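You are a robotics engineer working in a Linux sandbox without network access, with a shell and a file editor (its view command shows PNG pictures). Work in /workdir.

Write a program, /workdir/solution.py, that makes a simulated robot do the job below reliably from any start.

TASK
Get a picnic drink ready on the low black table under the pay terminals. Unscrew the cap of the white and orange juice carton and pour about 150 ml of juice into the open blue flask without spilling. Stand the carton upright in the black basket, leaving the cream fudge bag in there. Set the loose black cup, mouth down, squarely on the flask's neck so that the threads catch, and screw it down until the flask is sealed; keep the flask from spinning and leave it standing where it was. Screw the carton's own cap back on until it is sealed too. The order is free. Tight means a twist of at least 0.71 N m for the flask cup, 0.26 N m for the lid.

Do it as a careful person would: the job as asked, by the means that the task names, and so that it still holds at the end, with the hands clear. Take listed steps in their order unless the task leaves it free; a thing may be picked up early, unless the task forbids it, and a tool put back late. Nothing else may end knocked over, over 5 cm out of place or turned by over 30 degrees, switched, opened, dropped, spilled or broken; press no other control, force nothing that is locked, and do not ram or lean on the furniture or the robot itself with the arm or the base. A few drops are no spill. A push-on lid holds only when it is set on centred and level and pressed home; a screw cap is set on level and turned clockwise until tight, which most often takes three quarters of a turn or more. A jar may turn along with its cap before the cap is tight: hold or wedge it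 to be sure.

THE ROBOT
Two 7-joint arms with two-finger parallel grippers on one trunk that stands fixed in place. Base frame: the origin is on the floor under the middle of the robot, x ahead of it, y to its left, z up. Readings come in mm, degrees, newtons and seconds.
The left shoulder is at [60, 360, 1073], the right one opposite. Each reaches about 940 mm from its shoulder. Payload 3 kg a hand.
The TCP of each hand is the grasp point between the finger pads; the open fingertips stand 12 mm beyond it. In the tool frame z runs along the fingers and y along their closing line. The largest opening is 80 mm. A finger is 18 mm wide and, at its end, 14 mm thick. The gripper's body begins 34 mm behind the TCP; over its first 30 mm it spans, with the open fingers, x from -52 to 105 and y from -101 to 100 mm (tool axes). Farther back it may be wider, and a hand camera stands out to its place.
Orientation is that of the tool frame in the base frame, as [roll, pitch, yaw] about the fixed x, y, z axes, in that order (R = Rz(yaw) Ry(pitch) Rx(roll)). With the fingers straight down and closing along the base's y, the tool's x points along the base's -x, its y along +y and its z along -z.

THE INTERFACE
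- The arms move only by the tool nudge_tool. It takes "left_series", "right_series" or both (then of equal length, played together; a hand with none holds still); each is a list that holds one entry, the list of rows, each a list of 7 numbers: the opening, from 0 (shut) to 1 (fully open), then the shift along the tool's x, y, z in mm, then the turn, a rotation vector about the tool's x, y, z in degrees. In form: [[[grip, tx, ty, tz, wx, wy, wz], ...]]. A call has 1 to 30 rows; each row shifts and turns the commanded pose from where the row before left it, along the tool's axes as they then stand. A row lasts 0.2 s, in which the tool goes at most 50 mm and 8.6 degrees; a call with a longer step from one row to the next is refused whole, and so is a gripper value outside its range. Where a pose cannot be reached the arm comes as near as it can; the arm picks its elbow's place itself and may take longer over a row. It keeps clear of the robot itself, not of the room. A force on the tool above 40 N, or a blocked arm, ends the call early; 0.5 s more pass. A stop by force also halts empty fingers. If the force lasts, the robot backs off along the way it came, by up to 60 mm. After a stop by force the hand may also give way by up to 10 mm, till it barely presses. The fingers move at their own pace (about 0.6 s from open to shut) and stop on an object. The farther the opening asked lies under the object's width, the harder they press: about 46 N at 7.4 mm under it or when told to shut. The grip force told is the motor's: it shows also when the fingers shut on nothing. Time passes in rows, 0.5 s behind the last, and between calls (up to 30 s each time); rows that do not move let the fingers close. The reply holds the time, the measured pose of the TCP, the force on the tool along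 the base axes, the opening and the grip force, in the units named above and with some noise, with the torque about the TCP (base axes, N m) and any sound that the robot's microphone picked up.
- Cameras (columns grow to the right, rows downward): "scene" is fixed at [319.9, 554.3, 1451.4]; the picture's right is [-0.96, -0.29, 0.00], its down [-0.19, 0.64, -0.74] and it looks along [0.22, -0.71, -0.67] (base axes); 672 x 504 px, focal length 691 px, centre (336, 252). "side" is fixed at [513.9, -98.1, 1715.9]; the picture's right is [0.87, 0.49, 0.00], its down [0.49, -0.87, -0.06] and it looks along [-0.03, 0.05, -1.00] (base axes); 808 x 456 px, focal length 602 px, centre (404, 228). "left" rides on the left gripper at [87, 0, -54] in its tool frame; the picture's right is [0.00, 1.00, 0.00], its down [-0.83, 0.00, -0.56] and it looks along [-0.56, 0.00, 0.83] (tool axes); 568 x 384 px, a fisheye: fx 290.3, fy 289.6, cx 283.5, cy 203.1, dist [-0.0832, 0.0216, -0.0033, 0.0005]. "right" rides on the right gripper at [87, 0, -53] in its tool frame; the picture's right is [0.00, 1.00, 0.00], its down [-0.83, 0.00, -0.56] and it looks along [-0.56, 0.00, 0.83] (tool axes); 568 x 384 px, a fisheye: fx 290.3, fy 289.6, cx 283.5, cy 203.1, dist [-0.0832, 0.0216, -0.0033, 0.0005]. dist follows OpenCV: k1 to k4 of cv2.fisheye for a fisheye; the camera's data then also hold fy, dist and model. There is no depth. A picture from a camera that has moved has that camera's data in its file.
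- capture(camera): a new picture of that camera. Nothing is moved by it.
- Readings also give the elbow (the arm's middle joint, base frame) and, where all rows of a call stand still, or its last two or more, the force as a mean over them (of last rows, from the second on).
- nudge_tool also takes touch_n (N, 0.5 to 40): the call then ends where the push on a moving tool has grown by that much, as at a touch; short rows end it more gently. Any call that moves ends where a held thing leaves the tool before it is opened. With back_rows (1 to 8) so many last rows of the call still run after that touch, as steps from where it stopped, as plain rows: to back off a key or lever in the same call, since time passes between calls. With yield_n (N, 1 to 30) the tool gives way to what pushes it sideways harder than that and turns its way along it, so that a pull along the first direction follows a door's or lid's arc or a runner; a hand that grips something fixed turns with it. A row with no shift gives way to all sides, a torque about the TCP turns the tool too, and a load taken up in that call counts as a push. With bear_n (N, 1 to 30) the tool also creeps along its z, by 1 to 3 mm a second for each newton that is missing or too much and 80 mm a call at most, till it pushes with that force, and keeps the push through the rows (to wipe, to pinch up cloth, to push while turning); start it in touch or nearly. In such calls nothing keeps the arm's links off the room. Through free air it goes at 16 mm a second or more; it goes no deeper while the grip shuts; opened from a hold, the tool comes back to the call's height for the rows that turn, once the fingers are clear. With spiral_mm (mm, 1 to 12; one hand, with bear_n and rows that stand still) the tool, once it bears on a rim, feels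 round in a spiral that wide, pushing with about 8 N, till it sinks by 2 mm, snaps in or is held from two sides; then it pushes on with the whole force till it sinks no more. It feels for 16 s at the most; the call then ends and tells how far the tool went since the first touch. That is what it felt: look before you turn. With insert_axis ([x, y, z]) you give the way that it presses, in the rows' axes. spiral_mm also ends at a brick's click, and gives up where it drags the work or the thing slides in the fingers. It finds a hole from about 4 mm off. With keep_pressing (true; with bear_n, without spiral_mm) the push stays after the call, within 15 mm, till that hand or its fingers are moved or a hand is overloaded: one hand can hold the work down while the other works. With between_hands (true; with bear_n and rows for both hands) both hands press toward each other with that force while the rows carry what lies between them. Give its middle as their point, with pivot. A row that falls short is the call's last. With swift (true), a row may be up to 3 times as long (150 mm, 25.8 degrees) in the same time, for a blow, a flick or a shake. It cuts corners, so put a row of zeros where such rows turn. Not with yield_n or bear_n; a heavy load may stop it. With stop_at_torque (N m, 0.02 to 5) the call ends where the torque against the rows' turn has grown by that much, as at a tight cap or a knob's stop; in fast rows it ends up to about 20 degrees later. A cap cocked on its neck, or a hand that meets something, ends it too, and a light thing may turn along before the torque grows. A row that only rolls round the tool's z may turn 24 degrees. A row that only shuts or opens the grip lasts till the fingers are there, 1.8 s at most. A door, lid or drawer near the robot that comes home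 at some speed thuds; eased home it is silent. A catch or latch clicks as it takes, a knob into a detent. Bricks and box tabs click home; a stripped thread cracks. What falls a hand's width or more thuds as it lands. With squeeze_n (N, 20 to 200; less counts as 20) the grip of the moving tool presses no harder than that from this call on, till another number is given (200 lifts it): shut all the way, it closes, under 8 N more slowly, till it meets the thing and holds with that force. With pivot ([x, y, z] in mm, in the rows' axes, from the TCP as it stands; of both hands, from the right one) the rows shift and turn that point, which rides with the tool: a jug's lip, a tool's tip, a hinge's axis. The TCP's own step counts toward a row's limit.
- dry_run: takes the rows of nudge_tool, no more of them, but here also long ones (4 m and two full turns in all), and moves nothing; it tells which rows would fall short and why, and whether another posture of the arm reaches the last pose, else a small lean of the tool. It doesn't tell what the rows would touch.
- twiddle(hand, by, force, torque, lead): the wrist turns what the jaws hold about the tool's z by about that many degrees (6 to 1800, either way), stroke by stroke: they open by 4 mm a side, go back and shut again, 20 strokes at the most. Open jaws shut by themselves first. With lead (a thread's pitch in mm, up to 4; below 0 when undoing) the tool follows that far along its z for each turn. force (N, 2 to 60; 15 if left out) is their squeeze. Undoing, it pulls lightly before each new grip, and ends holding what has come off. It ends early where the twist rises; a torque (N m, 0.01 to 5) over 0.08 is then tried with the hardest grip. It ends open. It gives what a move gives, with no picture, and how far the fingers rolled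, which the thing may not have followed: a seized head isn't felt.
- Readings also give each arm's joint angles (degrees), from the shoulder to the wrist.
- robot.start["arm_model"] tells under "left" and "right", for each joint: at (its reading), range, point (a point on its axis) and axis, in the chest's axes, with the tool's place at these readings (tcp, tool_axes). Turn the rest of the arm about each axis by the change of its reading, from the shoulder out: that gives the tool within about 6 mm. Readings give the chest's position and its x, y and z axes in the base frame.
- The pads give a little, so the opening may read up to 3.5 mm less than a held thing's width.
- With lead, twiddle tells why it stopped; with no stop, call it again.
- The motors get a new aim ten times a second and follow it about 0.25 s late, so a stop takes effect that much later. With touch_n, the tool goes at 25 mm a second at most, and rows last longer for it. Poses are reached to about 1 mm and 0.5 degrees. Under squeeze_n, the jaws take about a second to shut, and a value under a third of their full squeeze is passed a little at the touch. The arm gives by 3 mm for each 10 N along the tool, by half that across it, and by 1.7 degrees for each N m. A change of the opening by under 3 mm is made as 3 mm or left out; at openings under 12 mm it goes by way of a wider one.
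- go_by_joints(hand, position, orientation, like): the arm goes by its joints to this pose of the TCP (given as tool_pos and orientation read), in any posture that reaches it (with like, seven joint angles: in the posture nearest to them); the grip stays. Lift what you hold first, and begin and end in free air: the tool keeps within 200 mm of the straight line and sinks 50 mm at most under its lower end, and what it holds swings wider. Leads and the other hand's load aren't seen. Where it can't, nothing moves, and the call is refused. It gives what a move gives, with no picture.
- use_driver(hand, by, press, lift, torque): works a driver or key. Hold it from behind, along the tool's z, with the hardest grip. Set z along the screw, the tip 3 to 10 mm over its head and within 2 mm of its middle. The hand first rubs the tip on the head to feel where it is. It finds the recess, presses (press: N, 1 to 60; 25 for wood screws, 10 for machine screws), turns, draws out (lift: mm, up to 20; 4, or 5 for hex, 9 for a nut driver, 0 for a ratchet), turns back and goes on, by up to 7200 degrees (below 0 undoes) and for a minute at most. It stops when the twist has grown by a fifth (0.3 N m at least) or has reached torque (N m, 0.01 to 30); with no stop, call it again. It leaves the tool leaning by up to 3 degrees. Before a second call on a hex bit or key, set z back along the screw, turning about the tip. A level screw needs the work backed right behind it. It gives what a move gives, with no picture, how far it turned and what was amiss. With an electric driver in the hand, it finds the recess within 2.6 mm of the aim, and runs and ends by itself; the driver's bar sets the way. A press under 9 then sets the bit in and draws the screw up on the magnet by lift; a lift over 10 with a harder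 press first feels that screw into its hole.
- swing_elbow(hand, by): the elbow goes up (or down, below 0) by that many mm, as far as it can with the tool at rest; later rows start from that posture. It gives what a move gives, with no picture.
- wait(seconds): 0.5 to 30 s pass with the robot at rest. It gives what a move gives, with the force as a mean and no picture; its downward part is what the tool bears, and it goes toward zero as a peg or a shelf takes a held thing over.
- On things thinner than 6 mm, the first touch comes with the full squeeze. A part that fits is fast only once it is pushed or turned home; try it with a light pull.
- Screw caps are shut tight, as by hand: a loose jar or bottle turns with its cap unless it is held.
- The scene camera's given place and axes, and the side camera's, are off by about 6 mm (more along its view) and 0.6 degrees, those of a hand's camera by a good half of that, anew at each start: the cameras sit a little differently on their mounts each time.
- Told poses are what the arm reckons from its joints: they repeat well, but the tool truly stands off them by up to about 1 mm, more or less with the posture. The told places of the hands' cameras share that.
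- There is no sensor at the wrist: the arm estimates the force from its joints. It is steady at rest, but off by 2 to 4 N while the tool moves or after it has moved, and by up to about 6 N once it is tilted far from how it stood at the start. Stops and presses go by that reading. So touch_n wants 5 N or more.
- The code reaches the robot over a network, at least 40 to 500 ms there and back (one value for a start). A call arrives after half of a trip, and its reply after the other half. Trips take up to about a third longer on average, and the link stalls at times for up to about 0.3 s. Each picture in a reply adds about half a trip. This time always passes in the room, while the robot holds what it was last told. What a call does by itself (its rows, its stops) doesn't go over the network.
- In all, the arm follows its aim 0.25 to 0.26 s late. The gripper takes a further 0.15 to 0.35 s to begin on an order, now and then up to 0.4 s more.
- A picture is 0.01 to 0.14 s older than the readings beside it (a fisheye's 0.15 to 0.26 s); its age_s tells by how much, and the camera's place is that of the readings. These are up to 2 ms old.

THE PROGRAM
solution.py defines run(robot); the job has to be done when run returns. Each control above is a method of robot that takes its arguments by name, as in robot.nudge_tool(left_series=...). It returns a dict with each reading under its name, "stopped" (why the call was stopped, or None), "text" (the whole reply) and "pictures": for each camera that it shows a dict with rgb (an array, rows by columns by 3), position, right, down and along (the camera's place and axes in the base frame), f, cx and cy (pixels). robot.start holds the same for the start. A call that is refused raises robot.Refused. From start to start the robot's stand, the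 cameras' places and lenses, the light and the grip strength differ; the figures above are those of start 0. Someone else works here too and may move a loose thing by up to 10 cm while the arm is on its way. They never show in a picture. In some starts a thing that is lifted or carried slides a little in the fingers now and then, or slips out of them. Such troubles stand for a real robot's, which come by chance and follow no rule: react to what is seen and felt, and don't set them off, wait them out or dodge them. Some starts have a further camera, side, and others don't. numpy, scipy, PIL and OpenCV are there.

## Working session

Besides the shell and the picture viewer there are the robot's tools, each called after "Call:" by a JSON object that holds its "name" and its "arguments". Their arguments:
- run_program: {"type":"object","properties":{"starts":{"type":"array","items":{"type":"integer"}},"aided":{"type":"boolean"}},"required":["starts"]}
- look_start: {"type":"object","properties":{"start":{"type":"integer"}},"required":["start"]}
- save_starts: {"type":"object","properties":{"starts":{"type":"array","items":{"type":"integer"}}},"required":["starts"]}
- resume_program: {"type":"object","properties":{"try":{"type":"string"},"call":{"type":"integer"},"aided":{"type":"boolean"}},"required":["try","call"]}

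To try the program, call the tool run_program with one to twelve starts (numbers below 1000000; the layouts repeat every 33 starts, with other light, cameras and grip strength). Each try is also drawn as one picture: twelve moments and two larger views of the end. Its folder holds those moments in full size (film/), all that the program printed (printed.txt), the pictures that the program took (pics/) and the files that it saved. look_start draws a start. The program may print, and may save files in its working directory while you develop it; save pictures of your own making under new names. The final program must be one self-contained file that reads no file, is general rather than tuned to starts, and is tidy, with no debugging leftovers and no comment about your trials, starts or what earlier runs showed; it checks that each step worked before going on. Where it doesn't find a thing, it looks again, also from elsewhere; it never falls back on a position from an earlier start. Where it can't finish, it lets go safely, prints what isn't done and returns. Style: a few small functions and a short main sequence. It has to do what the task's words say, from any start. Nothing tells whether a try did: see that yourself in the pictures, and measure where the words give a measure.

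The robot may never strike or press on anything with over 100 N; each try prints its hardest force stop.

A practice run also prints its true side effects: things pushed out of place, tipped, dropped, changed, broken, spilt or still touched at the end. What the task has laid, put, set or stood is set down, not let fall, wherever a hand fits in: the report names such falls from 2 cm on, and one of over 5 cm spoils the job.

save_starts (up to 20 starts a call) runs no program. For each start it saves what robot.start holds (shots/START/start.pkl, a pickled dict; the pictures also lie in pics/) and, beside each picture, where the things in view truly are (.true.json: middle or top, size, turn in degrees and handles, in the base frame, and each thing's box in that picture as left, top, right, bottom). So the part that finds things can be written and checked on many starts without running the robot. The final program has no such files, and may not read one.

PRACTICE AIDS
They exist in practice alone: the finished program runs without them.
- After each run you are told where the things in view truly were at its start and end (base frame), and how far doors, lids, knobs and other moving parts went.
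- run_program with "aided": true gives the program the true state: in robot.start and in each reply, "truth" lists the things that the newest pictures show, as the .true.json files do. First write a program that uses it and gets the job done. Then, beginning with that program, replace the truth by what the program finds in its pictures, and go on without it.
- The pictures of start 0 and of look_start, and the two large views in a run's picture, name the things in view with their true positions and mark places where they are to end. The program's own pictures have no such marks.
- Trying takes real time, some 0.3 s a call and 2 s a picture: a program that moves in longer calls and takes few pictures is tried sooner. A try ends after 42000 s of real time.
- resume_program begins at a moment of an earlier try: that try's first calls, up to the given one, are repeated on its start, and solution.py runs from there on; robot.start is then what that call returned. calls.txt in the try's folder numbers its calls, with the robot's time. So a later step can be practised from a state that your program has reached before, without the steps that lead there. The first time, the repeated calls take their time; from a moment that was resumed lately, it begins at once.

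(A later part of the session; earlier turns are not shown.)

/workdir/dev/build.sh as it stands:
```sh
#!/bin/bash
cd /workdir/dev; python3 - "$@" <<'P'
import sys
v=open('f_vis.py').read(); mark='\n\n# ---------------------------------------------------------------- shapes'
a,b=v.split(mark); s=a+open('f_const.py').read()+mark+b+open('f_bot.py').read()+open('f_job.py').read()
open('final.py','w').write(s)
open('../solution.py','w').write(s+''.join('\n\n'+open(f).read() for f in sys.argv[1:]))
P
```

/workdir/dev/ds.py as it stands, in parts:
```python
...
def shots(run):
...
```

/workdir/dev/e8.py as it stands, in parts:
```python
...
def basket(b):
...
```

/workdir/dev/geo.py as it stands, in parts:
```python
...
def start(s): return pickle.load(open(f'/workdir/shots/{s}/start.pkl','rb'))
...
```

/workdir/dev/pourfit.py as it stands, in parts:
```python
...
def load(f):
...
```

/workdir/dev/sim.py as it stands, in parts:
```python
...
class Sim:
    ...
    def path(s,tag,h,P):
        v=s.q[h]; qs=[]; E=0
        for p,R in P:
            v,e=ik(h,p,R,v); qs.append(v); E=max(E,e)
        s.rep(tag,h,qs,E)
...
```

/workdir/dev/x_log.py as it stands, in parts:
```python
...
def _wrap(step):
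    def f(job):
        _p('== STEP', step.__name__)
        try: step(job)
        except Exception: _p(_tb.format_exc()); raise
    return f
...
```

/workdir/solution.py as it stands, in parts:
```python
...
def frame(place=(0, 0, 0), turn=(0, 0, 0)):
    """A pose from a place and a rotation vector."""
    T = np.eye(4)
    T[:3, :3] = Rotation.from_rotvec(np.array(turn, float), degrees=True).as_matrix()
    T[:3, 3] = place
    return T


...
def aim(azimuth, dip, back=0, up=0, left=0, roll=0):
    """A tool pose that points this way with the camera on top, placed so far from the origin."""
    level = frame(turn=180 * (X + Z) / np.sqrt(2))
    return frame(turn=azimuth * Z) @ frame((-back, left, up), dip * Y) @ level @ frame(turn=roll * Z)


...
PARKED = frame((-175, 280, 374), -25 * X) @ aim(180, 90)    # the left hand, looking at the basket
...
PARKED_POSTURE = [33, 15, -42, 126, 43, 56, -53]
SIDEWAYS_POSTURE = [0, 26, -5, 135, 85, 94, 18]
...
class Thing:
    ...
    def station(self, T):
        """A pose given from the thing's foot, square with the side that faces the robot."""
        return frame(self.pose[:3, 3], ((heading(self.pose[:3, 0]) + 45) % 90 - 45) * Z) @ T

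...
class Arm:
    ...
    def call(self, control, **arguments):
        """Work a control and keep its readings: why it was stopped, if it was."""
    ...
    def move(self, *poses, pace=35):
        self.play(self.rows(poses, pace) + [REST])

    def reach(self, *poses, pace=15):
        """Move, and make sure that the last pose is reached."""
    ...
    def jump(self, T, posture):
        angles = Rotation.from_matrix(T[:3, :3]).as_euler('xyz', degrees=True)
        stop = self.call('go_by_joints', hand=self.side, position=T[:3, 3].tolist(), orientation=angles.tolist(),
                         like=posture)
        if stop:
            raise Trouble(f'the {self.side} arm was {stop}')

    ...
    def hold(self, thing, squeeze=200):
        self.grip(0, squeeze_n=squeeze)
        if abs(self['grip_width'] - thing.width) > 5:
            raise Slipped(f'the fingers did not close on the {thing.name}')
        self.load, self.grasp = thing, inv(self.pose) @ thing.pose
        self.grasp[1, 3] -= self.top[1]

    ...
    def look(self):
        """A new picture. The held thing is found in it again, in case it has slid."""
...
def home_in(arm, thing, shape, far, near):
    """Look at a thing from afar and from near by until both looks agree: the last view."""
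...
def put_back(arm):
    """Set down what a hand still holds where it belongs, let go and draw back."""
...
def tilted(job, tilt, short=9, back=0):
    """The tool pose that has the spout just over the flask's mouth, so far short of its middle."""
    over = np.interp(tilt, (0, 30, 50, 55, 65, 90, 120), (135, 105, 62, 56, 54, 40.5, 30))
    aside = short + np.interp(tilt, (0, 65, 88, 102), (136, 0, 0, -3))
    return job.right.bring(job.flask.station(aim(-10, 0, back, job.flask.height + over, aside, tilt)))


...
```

```bash
cd /workdir/dev; cat > x_look.py <<'E'
# ---- experiment: look into the flask
def _peer(job, spots):
    left, right, flask = job.left, job.right, job.flask
    eye = frame((-87, 0, 54))
    right.move(tilted(job, 0, 14, 125), tilted(job, 0, -230, 125))
    far = flask.station(aim(-90, 56, 130, 253 + 150) @ eye)
    left.jump(far, SIDEWAYS_POSTURE)
    v = left.look(); eye = frame(-(inv(left.pose) @ v.pose)[:3, 3])
    for b, h in spots:
        left.move(flask.station(aim(-90, 56, b, 253 + h) @ eye)); left.look()
    left.move(far); left.jump(job.basket.station(PARKED), PARKED_POSTURE)
    right.move(tilted(job, 0, 14, 125), tilted(job, 0, 14, 60))
def _dump(job):
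    right, flask = job.right, job.flask
    put_back(right)
    right.move(frame(120 * Z) @ right.pose)
    right.move(flask.station(aim(-5, 0, 100, 260)))
    home_in(right, flask, flask_shape, aim(-5, 0, 100, 184), aim(-5, 0, 75, 99))
    right.reach(flask.station(aim(-5, 0, 7, 99)), pace=10)
    right.hold(flask)
    right.move(flask.station(aim(-5, 0, 7, 330)))
    right.move(*(flask.station(aim(-5, 0, 7, 330, 0, r)) for r in np.arange(5, 156, 5)))
    right.call('wait', seconds=6)
def _test(job):
    _peer(job, ((0, 100), (0, 60), (0, 30), (12, 45), (-12, 45)))
STEPS = STEPS[:3] + ((_wrap(_test), 'test'), (_wrap(_dump), 'dump'))
E
./build.sh x_log.py x_look.py; python3 - <<'E'
import sys; sys.path.insert(0,'/workdir')
import os; os.makedirs('/tmp/m',exist_ok=True)
import ast; ast.parse(open('/workdir/solution.py').read())
E
sed -n 1,60p kin.py; grep -n "joint" /workdir/runs/016_start100/log.txt | head -3; python3 - <<'E'
import pickle
s=pickle.load(open('/workdir/shots/0/start.pkl','rb'))
for j in s['arm_model']['right']['joints'] if 'joints' in s['arm_model']['right'] else s['arm_model']['right']: print(j)
E
```

```text
import numpy as np
from scipy.spatial.transform import Rotation as Rot
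from scipy.optimize import least_squares
LO=np.array([-164,-99,-164,6,-164,-33,-209.]); HI=np.array([164,99,164,174,164,179,119.])
DH=[(0,0,0),(0,0,-90),(0,316,90),(82.5,0,90),(-82.5,384,-90),(0,0,90),(88,0,90)]
def toq(h,v):
    s=-1 if h=='left' else 1
    return np.radians([s*v[0],v[1],s*v[2],-v[3],s*v[4],180-v[5],s*v[6]])
def frames(h,v):
    q=toq(h,v); T=np.eye(4); T[:3,3]=[60,360 if h=='left' else -360,1073]; out=[]
    for (a,d,al),t in zip(DH,q):
        ca,sa=np.cos(np.radians(al)),np.sin(np.radians(al)); c,s=np.cos(t),np.sin(t)
        T=T@np.array([[c,-s,0,a],[s*ca,c*ca,-sa,-sa*d],[s*sa,c*sa,ca,ca*d],[0,0,0,1]]); out.append(T)
    out.append(T@np.array([[-1,0,0,0],[0,-1,0,0],[0,0,1,207.],[0,0,0,1]]))
    return out
def fk(h,v): return frames(h,v)[-1]
SG={'left':np.array([-1,1,-1,-1,-1,-1,-1.]),'right':np.array([1,1,1,-1,1,-1,1.])}
def jac(h,v):
    F=frames(h,v); p=F[-1][:3,3]
    J=np.array([np.r_[np.cross(f[:3,2],p-f[:3,3]),f[:3,2]*200] for f in F[:7]]).T*SG[h]*np.pi/180
    return J,F[-1]
def err(T,p,R): return np.r_[p-T[:3,3],Rot.from_matrix(R@T[:3,:3].T).as_rotvec()*200]
def ik(h,p,R,v0,mid=0.0,n=80):
    v=np.array(v0,float)
    for i in range(n):
        J,T=jac(h,v); e=err(T,p,R)
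        if np.linalg.norm(e)<0.05 and (mid==0 or i>30): break
        e=e*min(1,80/np.linalg.norm(e))
        Ji=J.T@np.linalg.inv(J@J.T+1e-3*np.eye(6))
        g=mid*(np.exp(-(v-LO)/15)-np.exp(-(HI-v)/15))*30
        dv=Ji@e+(np.eye(7)-Ji@J)@g
        v=np.clip(v+dv*min(1,20/(np.abs(dv).max()+1e-9)),LO,HI)
    return v,np.linalg.norm(err(fk(h,v),p,R))
def margin(v): return min((v-LO).min(),(HI-v).min())
def pose(az,dip,roll=0):
    """tool z at azimuth az, dipping by dip; roll 0: camera on the upper side"""
    a,d=np.radians([az,dip]); z=np.array([np.cos(a)*np.cos(d),np.sin(a)*np.cos(d),-np.sin(d)])
    x=np.array([np.cos(a)*np.sin(d),np.sin(a)*np.sin(d),np.cos(d)])
    return np.c_[x,np.cross(z,x),z]@Rot.from_rotvec([0,0,np.radians(roll)]).as_matrix()
def seg(T,a,b,r,n=5):
    return [np.r_[(T@np.r_[np.array(a)+(np.array(b)-np.array(a))*t,1])[:3],r] for t in np.linspace(0,1,n)]
def spheres(h,v):
    F=frames(h,v); S={}
    S['upper']=seg(F[2],(0,0,-300),(0,0,-60),65)+seg(F[3],(0,0,-60),(0,0,60),65,3)
    S['fore']=seg(F[4],(0,0,-330),(0,0,-210),62,3)+seg(F[4],(0,75,-200),(0,85,0),42,5)
    S['wrist']=seg(F[5],(0,0,-60),(0,0,10),52,3)+seg(F[6],(0,0,-45),(0,0,70),50,4)+seg(F[7],(-30,25,-125),(-50,45,-125),28,2)+seg(F[7],(-30,-25,-125),(-50,-45,-125),28,2)
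    T=F[7]; hd=[]
    for z in(-56,-78): hd+=seg(T,(0,-78,z),(0,78,z),25,7)
    hd+=seg(T,(87,0,-54),(30,0,-95),20,3)
    S['hand']=hd
    S['fing']=seg(T,(0,50,3),(0,55,-25),10,3)+seg(T,(0,-50,3),(0,-55,-25),10,3)
    return {k:np.array(s) for k,s in S.items()}
N18=np.array([0.951,-0.309,0]); U18=np.array([-0.309,-0.951,0])
def boxd(P,lo,hi):
    d=np.maximum(np.maximum(np.array(lo)-P,P-np.array(hi)),0); return np.linalg.norm(d,axis=1)
def room(P,off):
    P=P-np.array([0,off,0]); W=np.c_[P@N18,P@U18,P[:,2]]; D={}
    D['wall']=boxd(W,(826,-350,0),(900,900,2000))
    for nm,du in(('termL',0),('termR',330)):
        c,s=np.cos(np.radians(15)),np.sin(np.radians(15))
14:#5 t=15.9 w=60 r go_by_joints {'hand': 'right', 'position': [470.0, -80.0, 900.0], 'orientation': [180.0, -88.0, 0.0], 'like': [72, 20, -19, 150, -124, 78, -6]} -> [470.3, -79.7, 899.6] tilt 1.9 gw 79.9 gf 0.1 F [4.1, 0.0, 2.0] Mz -0.01 -0.03 
32:#14 t=28.4 w=118 l go_by_joints {'hand': 'left', 'position': [569.0, 181.0, 877.0], 'orientation': [180.0, -0.0, 120.0], 'like': [25, 38, -2, 103, 2, 42, -33]} -> [569.9, 181.1, 876.0] tilt 89.9 gw 38.2 gf 0.0 F [1.1, 0.1, 1.7] Mz 0.03 -0.17 
46:   TEXT  ... rce: 24.2 | right_joint angles: [65.7, 75.0, -8.0, 76.5, -110.8, 71.2, -23.2] | right_elbow: [205.0, -67.0, 1075.9] | chest position: [-0.1, -0.1, 1072.9] | chest axes: [[1.0, 0.0, 0.0], [0.0, 1.0, 0.0], [0.0, 0.0, 1.0]] | fingers rolled: -361.0 | strokes: 4 | stopped: it has come off its thread and is still held
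at
range
point
axis
slides
tcp
tool_axes
```

Call:
{"name": "run_program", "arguments": {"starts": [100,102], "aided": true}}

```text
start 100: the program ran to its end; ended at 213 s after 164 calls; force stops 2, the hardest at 53 N; side effects: open juice is still touched; open juice/cap is still touched; picture: runs/018_start100/film.png
truly, at the start (base frame, mm): juice carton middle [570.0, 180.0, 672.0], turned 180.0 degrees; vacuum flask middle [619.0, -95.0, 682.0], turned 180.0 degrees; black plastic basket top [693.0, 106.0, 558.0], turned -101.0 degrees; left terminal finish key middle [616.0, -161.0, 1010.0], slid to -0.0 (shut 0.0, open 3.0); left terminal remove key middle [625.0, -133.0, 1010.0], slid to -0.0 (shut 0.0, open 3.0); left terminal cancel key middle [634.0, -106.0, 1010.0], slid to -0.0 (shut 0.0, open 3.0); right terminal cancel key middle [531.0, -419.0, 1010.0], slid to -0.0 (shut 0.0, open 3.0); right terminal remove key middle [521.0, -447.0, 1010.0], slid to -0.0 (shut 0.0, open 3.0); right terminal finish key middle [512.0, -474.0, 1010.0], slid to -0.0 (shut 0.0, open 3.0); lid middle [570.0, 180.0, 787.0], turned 180.0 degrees
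truly, at the end (base frame, mm): juice carton middle [520.0, -28.0, 817.0], turned 178.0 degrees; vacuum flask middle [624.0, -110.0, 682.0], turned 178.0 degrees; black plastic basket top [693.0, 106.0, 558.0], turned -101.0 degrees; lid middle [529.0, 181.0, 919.0], turned -8.0 degrees; left terminal cancel key middle [634.0, -106.0, 1010.0], slid to -0.0 (shut 0.0, open 3.0); left terminal remove key middle [625.0, -133.0, 1010.0], slid to -0.0 (shut 0.0, open 3.0); left terminal finish key middle [616.0, -161.0, 1010.0], slid to -0.0 (shut 0.0, open 3.0); flask cup middle [517.0, -50.0, 589.0], turned 180.0 degrees; fudge bag middle [681.0, 29.0, 604.0], turned -99.0 degrees; laminated offer sheet middle [612.0, 55.0, 555.0], turned -101.0 degrees; black plastic basket middle [693.0, 106.0, 598.0], turned -105.0 degrees
truly, parts that move: left terminal finish key slides from 0 (shut) to 3 (open) mm: -0 at the start, -0 to -0 on the way, -0 at the end; left terminal remove key slides from 0 (shut) to 3 (open) mm: -0 at the start, -0 to -0 on the way, -0 at the end; left terminal cancel key slides from 0 (shut) to 3 (open) mm: -0 at the start, -0 to -0 on the way, -0 at the end; right terminal cancel key slides from 0 (shut) to 3 (open) mm: -0 at the start, -0 to -0 on the way, -0 at the end; right terminal remove key slides from 0 (shut) to 3 (open) mm: -0 at the start, -0 to -0 on the way, -0 at the end; right terminal finish key slides from 0 (shut) to 3 (open) mm: -0 at the start, -0 to -0 on the way, -0 at the end
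Once more: the carton slid in the fingers.
poured 150
Poured about 150 ml.
The right hand is not clear: the right hand was stopped in row 9 (left hand): the force on the tool passed its limit at 50 N (the readings are from after the stop); the commanded pose is now the measured one
The left hand is not clear: the carton is not to be seen
Stopped: the left hand was stopped in row 2 (left hand): the force on the tool passed its limit at 53 N (the readings are from after the stop); the commanded pose is now the measured one. Not done: test; dump

start 102: the program ran to its end; ended at 280 s after 156 calls; force stops 1, the hardest at 47 N; side effects: none; picture: runs/018_start102/film.png
truly, at the start (base frame, mm): juice carton middle [570.0, 80.0, 672.0], turned 180.0 degrees; vacuum flask middle [619.0, -195.0, 682.0], turned 180.0 degrees; black plastic basket top [693.0, 6.0, 558.0], turned -101.0 degrees; left terminal finish key middle [616.0, -261.0, 1010.0], slid to -0.0 (shut 0.0, open 3.0); left terminal remove key middle [625.0, -233.0, 1010.0], slid to -0.0 (shut 0.0, open 3.0); left terminal cancel key middle [634.0, -206.0, 1010.0], slid to -0.0 (shut 0.0, open 3.0); right terminal cancel key middle [531.0, -519.0, 1010.0], slid to -0.0 (shut 0.0, open 3.0); right terminal remove key middle [521.0, -547.0, 1010.0], slid to -0.0 (shut 0.0, open 3.0); lid middle [570.0, 80.0, 787.0], turned 180.0 degrees; right terminal finish key middle [512.0, -574.0, 1010.0], slid to -0.0 (shut 0.0, open 3.0)
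truly, at the end (base frame, mm): juice carton middle [571.0, 78.0, 672.0], turned -180.0 degrees; vacuum flask middle [614.0, -211.0, 682.0], turned 176.0 degrees; black plastic basket top [693.0, 6.0, 558.0], turned -101.0 degrees; lid middle [571.0, 78.0, 790.0], turned 2.0 degrees; flask cup middle [535.0, -147.0, 589.0], turned -172.0 degrees; fudge bag middle [681.0, -71.0, 604.0], turned -99.0 degrees; laminated offer sheet middle [612.0, -45.0, 555.0], turned -101.0 degrees; black plastic basket middle [693.0, 6.0, 598.0], turned -105.0 degrees; left terminal cancel key middle [634.0, -206.0, 1010.0], slid to -0.0 (shut 0.0, open 3.0); left terminal remove key middle [625.0, -233.0, 1010.0], slid to -0.0 (shut 0.0, open 3.0); left terminal finish key middle [616.0, -261.0, 1010.0], slid to -0.0 (shut 0.0, open 3.0); bin ring lid middle [567.0, -455.0, 340.0], turned 180.0 degrees; crumpled carrier bag middle [587.0, 75.0, 346.0], its own corners [[485.0, 152.0, 269.0], [452.0, 36.0, 272.0], [743.0, -9.0, 352.0], [748.0, 95.0, 364.0]], 61% lying open
truly, parts that move: left terminal finish key slides from 0 (shut) to 3 (open) mm: -0 at the start, -0 to -0 on the way, -0 at the end; left terminal remove key slides from 0 (shut) to 3 (open) mm: -0 at the start, -0 to -0 on the way, -0 at the end; left terminal cancel key slides from 0 (shut) to 3 (open) mm: -0 at the start, -0 to -0 on the way, -0 at the end; right terminal cancel key slides from 0 (shut) to 3 (open) mm: -0 at the start, -0 to -0 on the way, -0 at the end; right terminal remove key slides from 0 (shut) to 3 (open) mm: -0 at the start, -0 to -0 on the way, -0 at the end; right terminal finish key slides from 0 (shut) to 3 (open) mm: -0 at the start, -0 to -0 on the way, -0 at the end
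poured 150
Poured about 150 ml.
Stopped: the right hand was stopped in row 8 (right hand): the force on the tool passed its limit at 47 N (the readings are from after the stop); the commanded pose is now the measured one. Not done: dump
```

```bash
cd /workdir/runs; for s in 100 102; do echo == $s; sed -n '/STEP _test/,$p' 018_start$s/log.txt | grep -v "^      T\|TEXT" | cut -c1-230 | head -60; done
```

```text
== 100
== STEP _test
#145 t=190.6 w=1600 r nudge_tool {'right_series': 10} -> [476.5, -168.8, 857.2] tilt 0.0 gw 64.4 gf 24.4 F [2.2, 1.4, -1.7] Mz 0.03 -0.22 
#146 t=194.0 w=1612 l go_by_joints {'hand': 'left', 'position': [622.0, 77.0, 865.0], 'orientation': [180.0, -34.0, -90.0], 'like': [0, 26, -5, 135, 85, 94, 18]} -> [622.5, 77.1, 864.8] tilt 55.9 gw 25.9 gf 52.9 F [0.2, 2.1, -0.1]
#147 t=194.0 w=1614 l capture {'camera': 'left'} -> [622.5, 77.1, 864.8] tilt 55.9 gw 25.9 gf 52.9 F [0.2, 2.1, -0.1] Mz -0.04 -0.37 
   track lid_shape support 0.58 foot [622.8, 70.3, 856.0] moved [0.1, -0.4, 1.1] z [0.3, 56.0, 82.9]
   locate lid_shape 9 support 0.42 foot [623.0, 71.3, 854.2] yaw 153.94 z [0.4, 56.0, 82.8] moved 9.75
#148 t=195.7 w=1619 l nudge_tool {'left_series': 5} -> [621.9, -52.3, 813.3] tilt 55.9 gw 25.9 gf 53.1 F [-0.3, 0.9, -2.2] Mz 0.05 -0.29 
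#149 t=195.7 w=1621 l capture {'camera': 'left'} -> [621.9, -52.3, 813.3] tilt 55.9 gw 25.9 gf 53.1 F [-0.3, 0.9, -2.2] Mz 0.05 -0.29 
   track lid_shape support 0.5 foot [622.2, -58.5, 804.8] moved [0.2, 0.1, 1.4] z [0.4, 55.9, 82.9]
   locate lid_shape 9 support 0.27 foot [622.7, -56.1, 800.3] yaw 154.31 z [0.4, 56.1, 82.8] moved 9.63
#150 t=197.1 w=1627 l nudge_tool {'left_series': 3} -> [623.0, -51.0, 774.3] tilt 56.1 gw 25.9 gf 53.3 F [-0.6, 0.6, 0.0] Mz 0.17 -0.43 
#151 t=197.1 w=1629 l capture {'camera': 'left'} -> [623.0, -51.0, 774.3] tilt 56.1 gw 25.9 gf 53.3 F [-0.6, 0.6, 0.0] Mz 0.17 -0.43 
   track lid_shape support 0.32 foot [623.9, -58.2, 763.6] moved [0.7, -0.9, -0.9] z [-0.3, 56.0, 82.9]
   locate lid_shape 9 support 0.32 foot [624.3, -57.7, 762.4] yaw 154.77 z [-0.3, 56.0, 82.9] moved 8.26
#152 t=198.3 w=1637 l nudge_tool {'left_series': 2} -> [623.5, -51.6, 755.9] tilt 56.1 gw 25.9 gf 53.0 F [0.3, 0.4, 0.1] Mz -0.08 -0.32 STOP stopped in row 2 (left hand): the force on the tool passed its limit at 53 N (the reading
Traceback (most recent call last):
  File "solution.py", line 988, in f
    try: step(job)
         ~~~~^^^^^
  File "solution.py", line 1018, in _test
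    _peer(job, ((0, 100), (0, 60), (0, 30), (12, 45), (-12, 45)))
    ~~~~~^^^^^^^^^^^^^^^^^^^^^^^^^^^^^^^^^^^^^^^^^^^^^^^^^^^^^^^^
  File "solution.py", line 1003, in _peer
    left.move(flask.station(aim(-90, 56, b, 253 + h) @ eye)); left.look()
    ~~~~~~~~~^^^^^^^^^^^^^^^^^^^^^^^^^^^^^^^^^^^^^^^^^^^^^^^
  File "solution.py", line 486, in move
    self.play(self.rows(poses, pace) + [REST])
    ~~~~~~~~~^^^^^^^^^^^^^^^^^^^^^^^^^^^^^^^^^
  File "solution.py", line 472, in play
    raise Trouble(f'the {self.side} hand was {stop}')
<run_path>.Trouble: the left hand was stopped in row 2 (left hand): the force on the tool passed its limit at 53 N (the readings are from after the stop); the commanded pose is now the measured one

#153 t=200.9 w=1663 r nudge_tool {'right_series': 14} -> [515.8, -21.6, 857.0] tilt 3.9 gw 62.6 gf 9.9 F [1.5, 1.7, -0.6] Mz -0.57 -0.48 STOP stopped in row 9 (left hand): the force on the tool passed its limit at 50 N (the readin
#154 t=204.5 w=1677 l go_by_joints {'hand': 'left', 'position': [570.0, 181.0, 877.0], 'orientation': [180.0, -0.0, 121.0], 'like': [25, 38, -2, 103, 2, 42, -33]} -> [569.6, 181.6, 877.6] tilt 90.2 gw 25.9 gf 53.3 F [2.2, -0.2, 0.
#155 t=205.5 w=1679 l nudge_tool {'left_series': 2} -> [569.3, 180.5, 876.2] tilt 90.2 gw 25.9 gf 52.8 F [0.7, 1.2, 1.3] Mz 0.05 -0.15 
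#156 t=205.5 w=1681 l capture {'camera': 'left'} -> [569.3, 180.5, 876.2] tilt 90.2 gw 25.9 gf 52.8 F [0.7, 1.2, 1.3] Mz 0.05 -0.15 
   track lid_shape support 0.55 foot [569.1, 179.9, 865.7] moved [-0.2, -0.3, 1.2] z [-0.3, -0.1, 100.0]
   locate lid_shape 9 support 0.47 foot [569.7, 178.8, 864.7] yaw 0.37 z [-0.2, 0.0, 100.0] moved 10.36
   locate spout_shape 1 support 0.04 foot [578.6, 172.1, 555.1] yaw 1.32 z [-0.0, -0.0, 100.0] moved 12.83
   locate spout_shape 27 support 0.16 foot [557.7, 300.0, 554.8] yaw 30.6 z [-0.0, -0.1, 100.0] moved 119.41
#157 t=207.2 w=1686 l nudge_tool {'left_series': 2} -> [569.7, 181.5, 876.8] tilt 89.4 gw 25.9 gf 53.6 F [1.5, -0.6, -0.6] Mz 0.03 -0.14 
#158 t=207.2 w=1687 l capture {'camera': 'left'} -> [569.7, 181.5, 876.8] tilt 89.4 gw 25.9 gf 53.6 F [1.5, -0.6, -0.6] Mz 0.03 -0.14 
   track lid_shape support 0.55 foot [570.1, 180.8, 865.3] moved [0.1, 0.9, 0.0] z [0.4, -1.3, 100.0]
   locate lid_shape 9 support 0.47 foot [573.5, 177.2, 860.9] yaw 0.37 z [0.4, -1.4, 100.0] moved 7.22
   locate spout_shape 1 support 0.06 foot [581.9, 183.2, 554.7] yaw -1.74 z [0.0, -0.0, 100.0] moved 12.44
   locate spout_shape 27 support 0.14 foot [558.7, 300.7, 554.9] yaw 30.45 z [0.0, -0.1, 100.0] moved 120.02
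#159 t=209.0 w=1695 l nudge_tool {'left_series': 3} -> [549.1, 211.2, 896.5] tilt 90.1 gw 25.9 gf 53.4 F [-0.1, -0.7, 0.9] Mz 0.09 -0.03 
#160 t=209.0 w=1696 l capture {'camera': 'left'} -> [549.1, 211.2, 896.5] tilt 90.1 gw 25.9 gf 53.4 F [-0.1, -0.7, 0.9] Mz 0.09 -0.03 
   track lid_shape support 0.48 foot [553.0, 206.3, 881.3] moved [0.0, -0.4, 0.6] z [0.0, -0.1, 100.0]
   locate lid_shape 9 support 0.53 foot [549.5, 210.1, 885.4] yaw 0.87 z [0.0, -0.1, 100.0] moved 15.55
   locate spout_shape 1 support 0.06 foot [575.2, 193.5, 555.0] yaw -0.22 z [-0.0, 0.0, 100.0] moved 13.47
   locate spout_shape 27 support 0.26 foot [463.9, 307.9, 554.9] yaw 2.19 z [-0.0, 0.0, 100.0] moved 165.02
#161 t=210.9 w=1702 l nudge_tool {'left_series': 3} -> [550.1, 150.6, 897.5] tilt 90.2 gw 25.9 gf 53.5 F [0.0, 1.0, 0.1] Mz -0.07 0.01 
#162 t=210.9 w=1704 l capture {'camera': 'left'} -> [550.1, 150.6, 897.5] tilt 90.2 gw 25.9 gf 53.5 F [0.0, 1.0, 0.1] Mz -0.07 0.01 
   track lid_shape support 0.57 foot [550.5, 149.9, 886.4] moved [0.0, 0.4, 0.0] z [-0.0, 0.0, 100.0]
   locate lid_shape 9 support 0.5 foot [552.0, 145.8, 883.0] yaw 0.37 z [-0.1, 0.0, 100.0] moved 7.69
   locate spout_shape 1 support 0.08 foot [559.8, 189.4, 555.1] yaw 2.42 z [0.0, -0.1, 100.0] moved 12.77
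   locate spout_shape 27 support 0.11 foot [541.5, 191.3, 555.3] yaw 4.75 z [-0.0, -0.1, 100.0] moved 29.88
#163 t=212.8 w=1709 l nudge_tool {'left_series': 3} -> [529.4, 180.2, 926.5] tilt 89.8 gw 25.9 gf 53.1 F [-0.1, 0.5, -1.2] Mz 0.01 -0.31 
#164 t=212.8 w=1711 l capture {'camera': 'left'} -> [529.4, 180.2, 926.5] tilt 89.8 gw 25.9 gf 53.1 F [-0.1, 0.5, -1.2] Mz 0.01 -0.31 
== 102
== STEP _test
#105 t=159.8 w=1577 r nudge_tool {'right_series': 10} -> [471.0, -265.8, 857.9] tilt 0.3 gw 64.8 gf 24.2 F [-1.0, 1.1, -2.5] Mz 0.03 -0.16 
#106 t=163.3 w=1588 l go_by_joints {'hand': 'left', 'position': [621.0, -25.0, 865.0], 'orientation': [180.0, -34.0, -90.0], 'like': [0, 26, -5, 135, 85, 94, 18]} -> [621.1, -24.8, 864.9] tilt 56.0 gw 26.0 gf 54.0 F [-0.8, 0.3, 0.
#107 t=163.3 w=1590 l capture {'camera': 'left'} -> [621.1, -24.8, 864.9] tilt 56.0 gw 26.0 gf 54.0 F [-0.8, 0.3, 0.7] Mz 0.05 0.08 
   track lid_shape support 0.48 foot [621.4, -30.8, 855.0] moved [0.1, -0.3, -0.1] z [-0.6, 56.0, 82.9]
   locate lid_shape 9 support 0.38 foot [621.3, -28.4, 850.6] yaw 154.28 z [-0.6, 56.1, 82.8] moved 8.62
#108 t=165.4 w=1596 l nudge_tool {'left_series': 5} -> [616.9, -153.4, 813.4] tilt 56.1 gw 26.0 gf 54.2 F [-0.4, -0.2, -2.4] Mz -0.02 0.06 
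#109 t=165.4 w=1599 l capture {'camera': 'left'} -> [616.9, -153.4, 813.4] tilt 56.1 gw 26.0 gf 54.2 F [-0.4, -0.2, -2.4] Mz -0.02 0.06 
   track lid_shape support 0.42 foot [617.2, -159.3, 804.1] moved [0.1, -0.1, 0.5] z [-0.7, 55.8, 83.0]
   locate lid_shape 9 support 0.37 foot [617.9, -157.8, 800.1] yaw 155.21 z [-0.8, 55.7, 83.1] moved 8.5
#110 t=167.3 w=1608 l nudge_tool {'left_series': 3} -> [617.7, -152.4, 774.9] tilt 55.9 gw 26.4 gf 55.1 F [-0.6, 0.7, 0.2] Mz 0.1 0.09 
#111 t=167.3 w=1610 l capture {'camera': 'left'} -> [617.7, -152.4, 774.9] tilt 55.9 gw 26.4 gf 55.1 F [-0.6, 0.7, 0.2] Mz 0.1 0.09 
   track lid_shape support 0.2 foot [618.8, -159.8, 763.1] moved [0.9, -1.6, -2.0] z [-0.5, 56.3, 82.7]
   locate lid_shape 9 support 0.27 foot [617.2, -148.2, 780.2] yaw 154.71 z [-0.5, 56.2, 82.7] moved 28.1
#112 t=168.8 w=1619 l nudge_tool {'left_series': 2} -> [616.4, -153.6, 743.4] tilt 56.1 gw 26.4 gf 54.3 F [0.4, -0.2, -0.1] Mz -0.09 0.2 
#113 t=168.8 w=1623 l capture {'camera': 'left'} -> [616.4, -153.6, 743.4] tilt 56.1 gw 26.4 gf 54.3 F [0.4, -0.2, -0.1] Mz -0.09 0.2 
   track lid_shape support 0.0 foot [616.6, -159.3, 733.6] moved [0.0, 0.0, -0.0] z [-0.8, 55.9, 82.9]
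   locate lid_shape 9 support 0.21 foot [614.8, -143.8, 757.2] yaw 154.66 z [-0.8, 55.9, 82.9] moved 38.34
#114 t=170.3 w=1629 l nudge_tool {'left_series': 2} -> [616.3, -140.9, 759.6] tilt 56.2 gw 26.4 gf 54.1 F [-0.2, -0.8, -1.7] Mz -0.03 0.29 
#115 t=170.3 w=1631 l capture {'camera': 'left'} -> [616.3, -140.9, 759.6] tilt 56.2 gw 26.4 gf 54.1 F [-0.2, -0.8, -1.7] Mz -0.03 0.29 
   track lid_shape support 0.23 foot [616.2, -146.1, 750.3] moved [-0.4, 0.5, 0.5] z [-0.9, 55.8, 83.0]
   locate lid_shape 9 support 0.18 foot [615.6, -145.6, 746.4] yaw 154.67 z [-0.9, 55.8, 83.0] moved 8.31
#116 t=171.9 w=1636 l nudge_tool {'left_series': 2} -> [616.1, -165.1, 759.4] tilt 55.7 gw 26.4 gf 54.1 F [-0.6, 0.4, -1.3] Mz 0.0 0.2 
#117 t=171.9 w=1638 l capture {'camera': 'left'} -> [616.1, -165.1, 759.4] tilt 55.7 gw 26.4 gf 54.1 F [-0.6, 0.4, -1.3] Mz 0.0 0.2 
   track lid_shape support 0.03 foot [616.9, -169.6, 751.4] moved [0.6, 1.3, 1.7] z [-0.6, 56.5, 82.5]
   locate lid_shape 9 support 0.2 foot [615.1, -152.4, 768.3] yaw 154.88 z [-0.6, 56.5, 82.5] moved 36.15
#118 t=174.5 w=1646 l nudge_tool {'left_series': 7} -> [621.8, -24.5, 864.1] tilt 55.7 gw 26.4 gf 54.2 F [0.5, -0.5, 0.3] Mz -0.1 0.23 
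#119 t=178.1 w=1658 l go_by_joints {'hand': 'left', 'position': [593.0, 318.0, 929.0], 'orientation': [-155.0, 0.0, 166.0], 'like': [33, 15, -42, 126, 43, 56, -53]} -> [592.9, 317.9, 929.0] tilt 89.7 gw 26.4 gf 54.3 F [-1.1, -1.2,
#120 t=180.8 w=1666 r nudge_tool {'right_series': 10} -> [578.1, -36.3, 856.5] tilt 0.0 gw 64.8 gf 23.3 F [-1.7, 0.5, -4.6] Mz -0.02 -0.09 
== STEP _dump
#121 t=183.0 w=1672 r nudge_tool {'right_series': 7} -> [560.4, 76.9, 855.4] tilt 0.2 gw 64.8 gf 24.2 F [-1.2, -0.9, -3.6] Mz -0.02 0.08 
#122 t=189.7 w=1691 r nudge_tool {'right_series': 30, 'touch_n': 6} -> [561.0, 76.5, 802.4] tilt 0.2 gw 64.8 gf 23.5 F [-2.8, 0.5, -1.1] Mz -0.02 -0.12 
#123 t=196.5 w=1710 r nudge_tool {'right_series': 30, 'touch_n': 6} -> [560.9, 77.0, 748.2] tilt 0.2 gw 64.8 gf 24.1 F [-2.5, -0.3, -1.9] Mz 0.0 0.16 
#124 t=202.8 w=1728 r nudge_tool {'right_series': 30, 'touch_n': 6} -> [561.9, 77.2, 702.2] tilt 0.2 gw 64.8 gf 23.8 F [-3.7, -0.4, -2.0] Mz 0.0 0.02 STOP stopped in row 28 (right hand): the force on the tool changed by as much as
#125 t=204.2 w=1732 r nudge_tool {'right_series': 1} -> [561.1, 77.2, 702.0] tilt 0.2 gw 79.6 gf 0.1 F [-1.7, -1.4, 0.6] Mz 0.01 0.09 
#126 t=205.9 w=1736 r nudge_tool {'right_series': 5} -> [501.8, 77.1, 701.7] tilt 0.2 gw 79.6 gf 0.0 F [-0.8, -0.8, -0.1] Mz -0.01 0.02 
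#127 t=207.7 w=1739 r nudge_tool {'right_series': 5} -> [501.6, 77.6, 822.3] tilt 0.1 gw 79.6 gf 0.1 F [-2.1, -1.2, 0.9] Mz -0.03 0.02 
#128 t=210.3 w=1744 r nudge_tool {'right_series': 9} -> [521.6, -188.0, 814.8] tilt 0.0 gw 79.6 gf 0.1 F [-2.6, -0.5, 0.5] Mz -0.06 0.09 
#129 t=211.8 w=1748 r nudge_tool {'right_series': 4} -> [521.1, -187.4, 738.8] tilt 0.0 gw 79.6 gf 0.0 F [-2.1, -0.6, 0.9] Mz -0.12 -0.01 
#130 t=211.8 w=1749 r capture {'camera': 'right'} -> [521.1, -187.4, 738.8] tilt 0.0 gw 79.6 gf 0.0 F [-2.1, -0.6, 0.9] Mz -0.12 -0.01 
   locate flask_shape 1 support 0.86 foot [614.3, -207.8, 554.9] yaw 1.45 z [-0.3, 0.0, 100.0] moved 13.28
   locate flask_shape 9 support 0.87 foot [614.4, -207.8, 554.9] yaw 1.56 z [-0.3, 0.0, 100.0] moved 13.27
#131 t=214.0 w=1753 r nudge_tool {'right_series': 4} -> [539.9, -201.6, 654.1] tilt 0.2 gw 79.6 gf 0.1 F [-1.6, -0.4, 0.6] Mz -0.15 0.09 
#132 t=214.0 w=1754 r capture {'camera': 'right'} -> [539.9, -201.6, 654.1] tilt 0.2 gw 79.6 gf 0.1 F [-1.6, -0.4, 0.6] Mz -0.15 0.09 
   locate flask_shape 1 support 0.82 foot [614.4, -208.3, 554.9] yaw 1.07 z [-0.0, 0.1, 100.0] moved 0.98
   locate flask_shape 9 support 0.84 foot [614.4, -208.3, 554.9] yaw 1.12 z [-0.0, 0.0, 100.0] moved 1.01
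#133 t=216.9 w=1761 r nudge_tool {'right_series': 8} -> [607.4, -207.3, 654.4] tilt 0.1 gw 79.6 gf 0.1 F [-2.9, 0.6, 1.4] Mz -0.14 -0.01 
#134 t=218.9 w=1767 r nudge_tool {'right_series': 1, 'squeeze_n': 200} -> [607.2, -207.2, 654.3] tilt 0.1 gw 72.4 gf 56.0 F [-2.1, 0.9, 1.2] Mz -0.14 -0.01 
#135 t=221.1 w=1776 r nudge_tool {'right_series': 8} -> [600.0, -207.8, 832.4] tilt 2.3 gw 72.4 gf 55.3 F [-2.3, -0.2, -6.6] Mz -0.08 0.08 STOP stopped in row 8 (right hand): the force on the tool passed its limit at 47 N (the rea
Traceback (most recent call last):
  File "solution.py", line 988, in f
    try: step(job)
         ~~~~^^^^^
  File "solution.py", line 1014, in _dump
    right.move(flask.station(aim(-5, 0, 7, 330)))
    ~~~~~~~~~~^^^^^^^^^^^^^^^^^^^^^^^^^^^^^^^^^^^
  File "solution.py", line 486, in move
    self.play(self.rows(poses, pace) + [REST])
    ~~~~~~~~~^^^^^^^^^^^^^^^^^^^^^^^^^^^^^^^^^
  File "solution.py", line 472, in play
```

View /workdir/runs/018_start100/film.png

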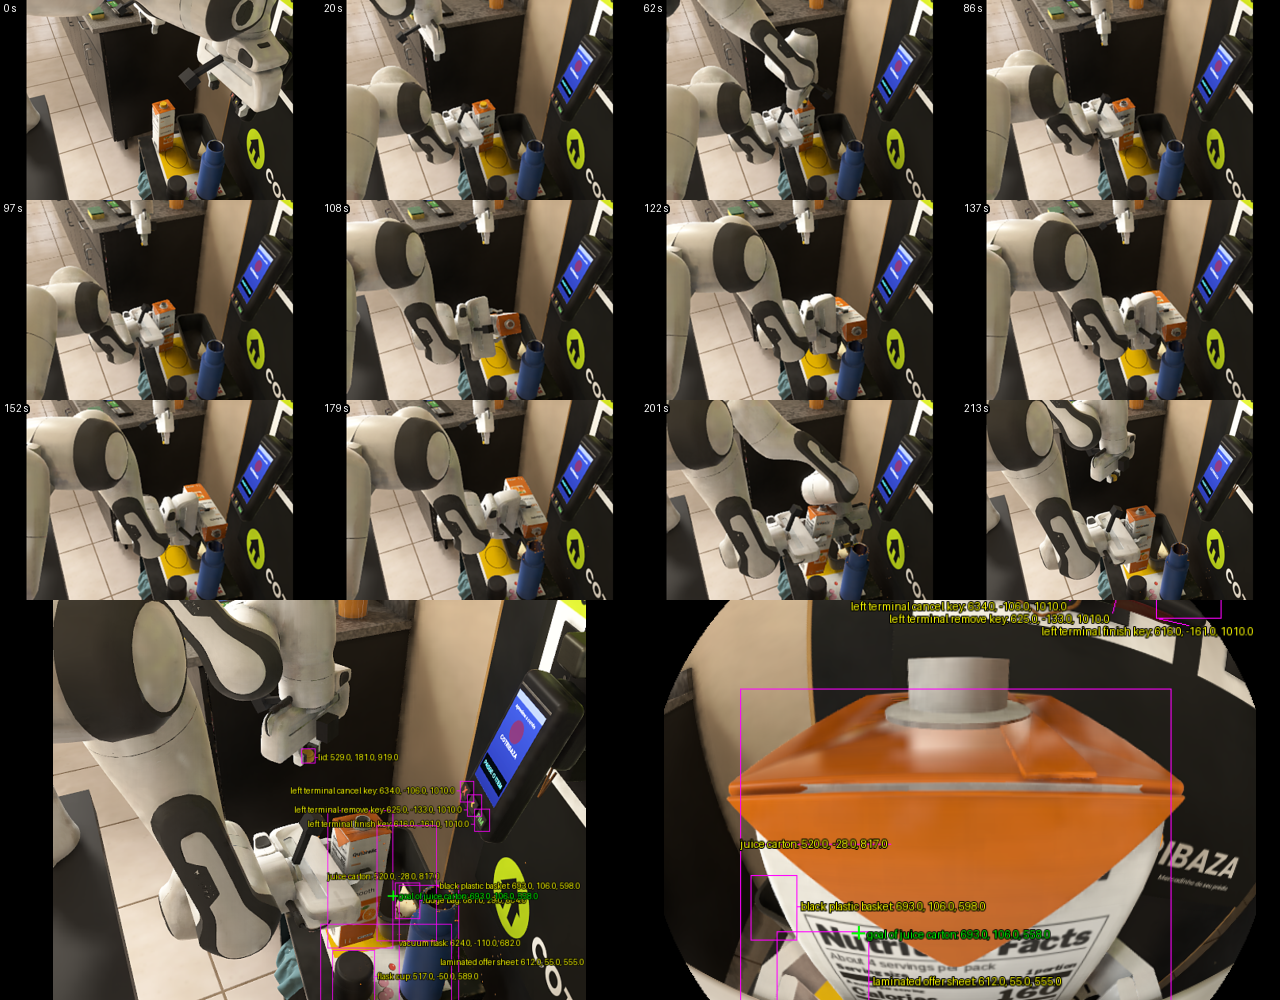

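```bash
cd /workdir/runs; python3 - <<'E'
import cv2,numpy as np
f=['018_start100/c149_left.png','018_start100/c151_left.png','018_start102/c109_left.png','018_start102/c111_left.png','018_start102/c113_left.png','018_start102/c117_left.png']
im=[cv2.imread(x) for x in f]
cv2.imwrite('../dev/peer018.png',np.vstack([np.hstack(im[i:i+2]) for i in (0,2,4)]))
E
```

```text
(no output)
```

View /workdir/dev/peer018.png

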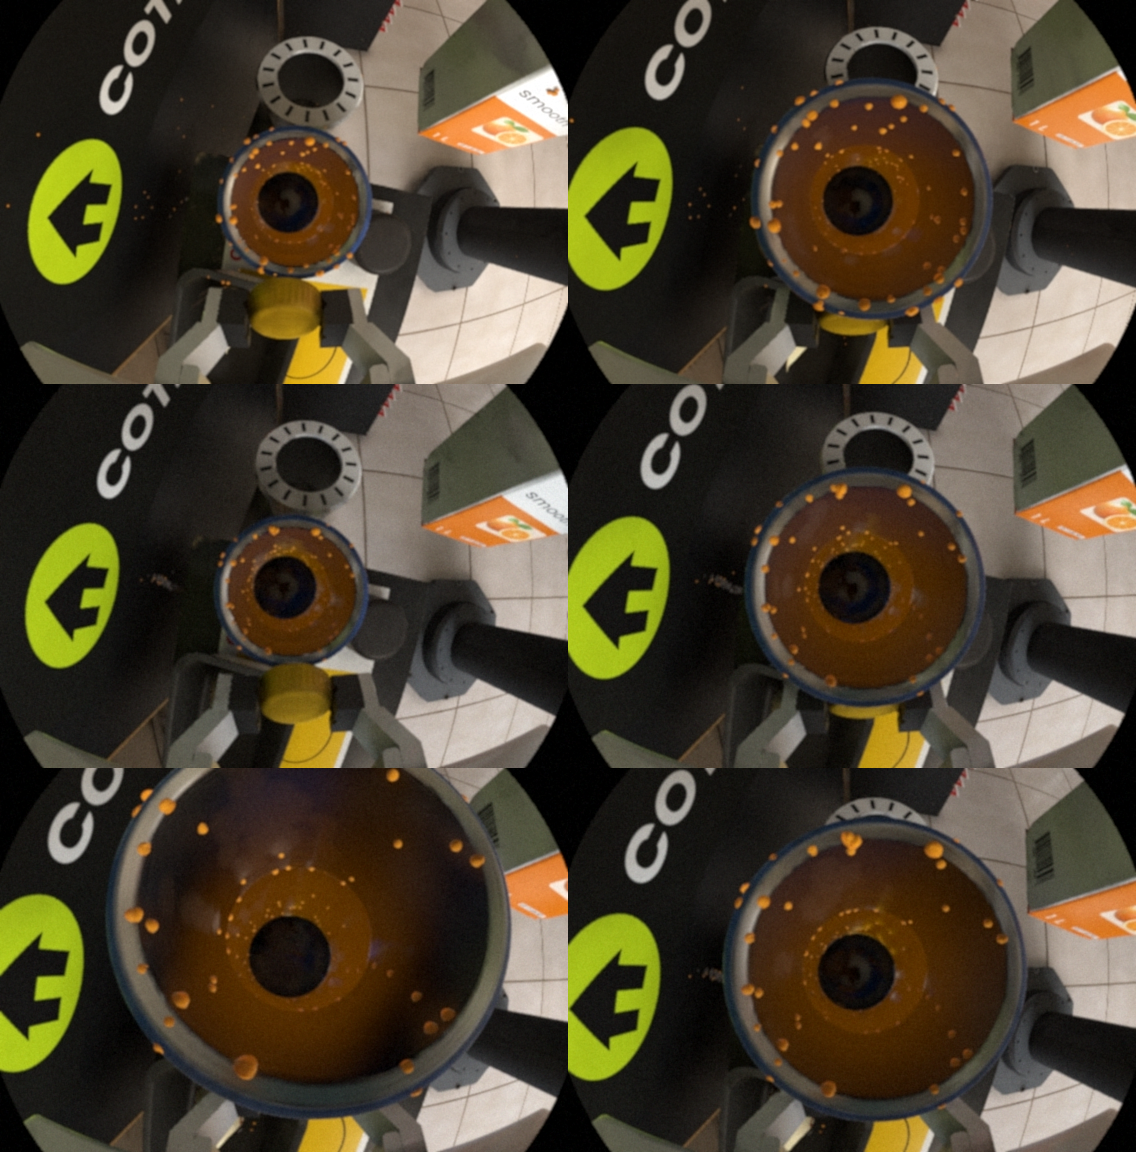

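```bash
cd /workdir/runs; ls 017_start102/c*.png | tail -12; python3 - <<'E'
import cv2,numpy as np,glob
f=['018_start100/c149_left.png','018_start100/c151_left.png','018_start102/c109_left.png','018_start102/c111_left.png','018_start102/c113_left.png']
import pickle
for s in pickle.load(open('017_start102/shots.pkl','rb')):
    if s['side']=='left' and abs(s['pose'][2,3]-775)<5: f.append('017_start102/c%03d_left.png'%s['n'])
im=[cv2.resize((255*(cv2.imread(x)[203-70:203+70,286-70:286+70]/255.*1.6).clip(0,1)**.6).astype(np.uint8),None,fx=3.5,fy=3.5,interpolation=cv2.INTER_CUBIC) for x in f]
cv2.imwrite('../dev/peer018b.png',np.vstack([np.hstack(im[i:i+3]) for i in (0,3)]))
E
grep "WEIGH\|TIP\|POURED" 018_start100/log.txt | tail -42 | cut -c1-90;  grep "WEIGH\|TIP\|POURED" 018_start102/log.txt | tail -22 | cut -c1-90
```

```text
017_start102/c031_left.png
017_start102/c033_left.png
017_start102/c038_left.png
017_start102/c040_right.png
017_start102/c043_left.png
017_start102/c045_right.png
017_start102/c048_left.png
017_start102/c050_left.png
017_start102/c059_left.png
017_start102/c061_left.png
017_start102/c063_left.png
017_start102/c065_left.png
   TIP 125.25 77.0
   WEIGH 126.95 77.0 -298.04 poured 1.95 V0 464.4 k 1.28
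   WEIGH 128.25 77.0 -299.02 poured 0.09 V0 413.71 k 1.29
   WEIGH 129.65 77.0 -302.94 poured 0.04 V0 409.07 k 1.29
   WEIGH 131.05 77.0 -300.0 poured 0.14 V0 414.12 k 1.28
   TIP 131.75 80.6
   WEIGH 133.55 80.6 -300.98 poured 2.3 V0 414.12 k 1.28
   WEIGH 134.95 80.6 -300.0 poured 0.33 V0 376.36 k 1.28
   WEIGH 136.35 80.6 -300.0 poured 0.18 V0 367.97 k 1.28
   WEIGH 137.75 80.6 -299.02 poured 0.25 V0 370.55 k 1.28
   TIP 138.45 83.5
   WEIGH 140.15 83.5 -296.08 poured 2.61 V0 370.55 k 1.28
   WEIGH 141.55 83.5 -297.06 poured 0.12 V0 318.24 k 1.28
   WEIGH 142.95 83.5 -298.04 poured 0.06 V0 314.01 k 1.29
   WEIGH 144.25 83.5 -298.04 poured 0.05 V0 313.35 k 1.29
   TIP 144.95 86.9
   WEIGH 146.65 86.9 -284.31 poured 2.52 V0 313.35 k 1.29
   WEIGH 148.25 86.9 -290.2 poured 0.35 V0 269.78 k 1.28
   WEIGH 149.65 86.9 -291.18 poured 0.1 V0 262.95 k 1.28
   WEIGH 151.05 86.9 -283.33 poured 0.46 V0 268.68 k 1.28
   TIP 151.75 89.7
   WEIGH 153.45 89.7 -218.63 poured 3.24 V0 268.68 k 1.28
   WEIGH 154.85 89.7 -218.63 poured 0.3 V0 228.15 k 1.28
   WEIGH 156.25 89.7 -218.63 poured 0.19 V0 224.29 k 1.28
   WEIGH 157.65 89.7 -220.59 poured 0.12 V0 220.55 k 1.28
   TIP 158.35 92.9
   WEIGH 160.05 92.9 -281.37 poured 3.99 V0 220.55 k 1.28
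   TIP 160.95 92.9
   WEIGH 162.65 92.9 -147.06 poured 8.01 V0 220.55 k 1.28
   WEIGH 164.05 92.9 -140.2 poured 35.66 V0 312.96 k 1.29
   WEIGH 165.45 92.9 -134.31 poured 45.34 V0 323.59 k 1.29
   WEIGH 166.95 92.9 -132.35 poured 45.12 V0 316.85 k 1.3
   TIP 167.75 94.8
   WEIGH 169.45 94.8 -148.04 poured 64.59 V0 316.85 k 1.3
   WEIGH 170.85 94.8 -135.29 poured 78.75 V0 320.84 k 1.33
   WEIGH 172.25 94.8 -129.41 poured 84.35 V0 318.04 k 1.33
   WEIGH 173.65 94.8 -119.61 poured 92.62 V0 320.75 k 1.31
   TIP 174.35 97.1
   WEIGH 176.05 97.1 -256.86 poured 116.96 V0 320.75 k 1.31
   WEIGH 177.45 97.1 -240.2 poured 130.56 V0 321.78 k 1.32
   WEIGH 178.85 97.1 -229.41 poured 140.02 V0 322.34 k 1.31
   POURED 149.67
   WEIGH 116.75 83.5 -445.1 poured 0.32 V0 328.63 k 1.28
   WEIGH 118.45 83.5 -445.1 poured 0.19 V0 321.65 k 1.28
   TIP 119.25 86.7
   WEIGH 121.35 86.7 -449.02 poured 3.67 V0 321.65 k 1.28
   WEIGH 123.05 86.7 -449.02 poured 0.21 V0 271.86 k 1.28
   WEIGH 124.85 86.7 -449.02 poured 0.13 V0 268.14 k 1.28
   TIP 125.75 89.7
   WEIGH 127.75 89.7 -563.73 poured 3.21 V0 268.14 k 1.28
   WEIGH 129.45 89.7 -556.86 poured 16.06 V0 379.77 k 1.28
   WEIGH 131.15 89.7 -551.96 poured 21.25 V0 389.5 k 1.28
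   TIP 132.05 91.6
   WEIGH 134.05 91.6 -288.24 poured 43.46 V0 389.5 k 1.28
   WEIGH 135.85 91.6 -274.51 poured 57.35 V0 391.98 k 1.29
   WEIGH 137.55 91.6 -265.69 poured 65.8 V0 391.92 k 1.29
   TIP 138.45 93.4
   WEIGH 140.45 93.4 -399.02 poured 92.72 V0 391.92 k 1.29
   WEIGH 142.15 93.4 -385.29 poured 105.8 V0 392.01 k 1.29
   WEIGH 143.95 93.4 -375.49 poured 115.61 V0 391.63 k 1.3
   TIP 144.75 94.3
   WEIGH 146.85 94.3 -397.06 poured 134.58 V0 391.63 k 1.3
   WEIGH 148.55 94.3 -387.25 poured 143.39 V0 391.87 k 1.29
   POURED 150.08
```

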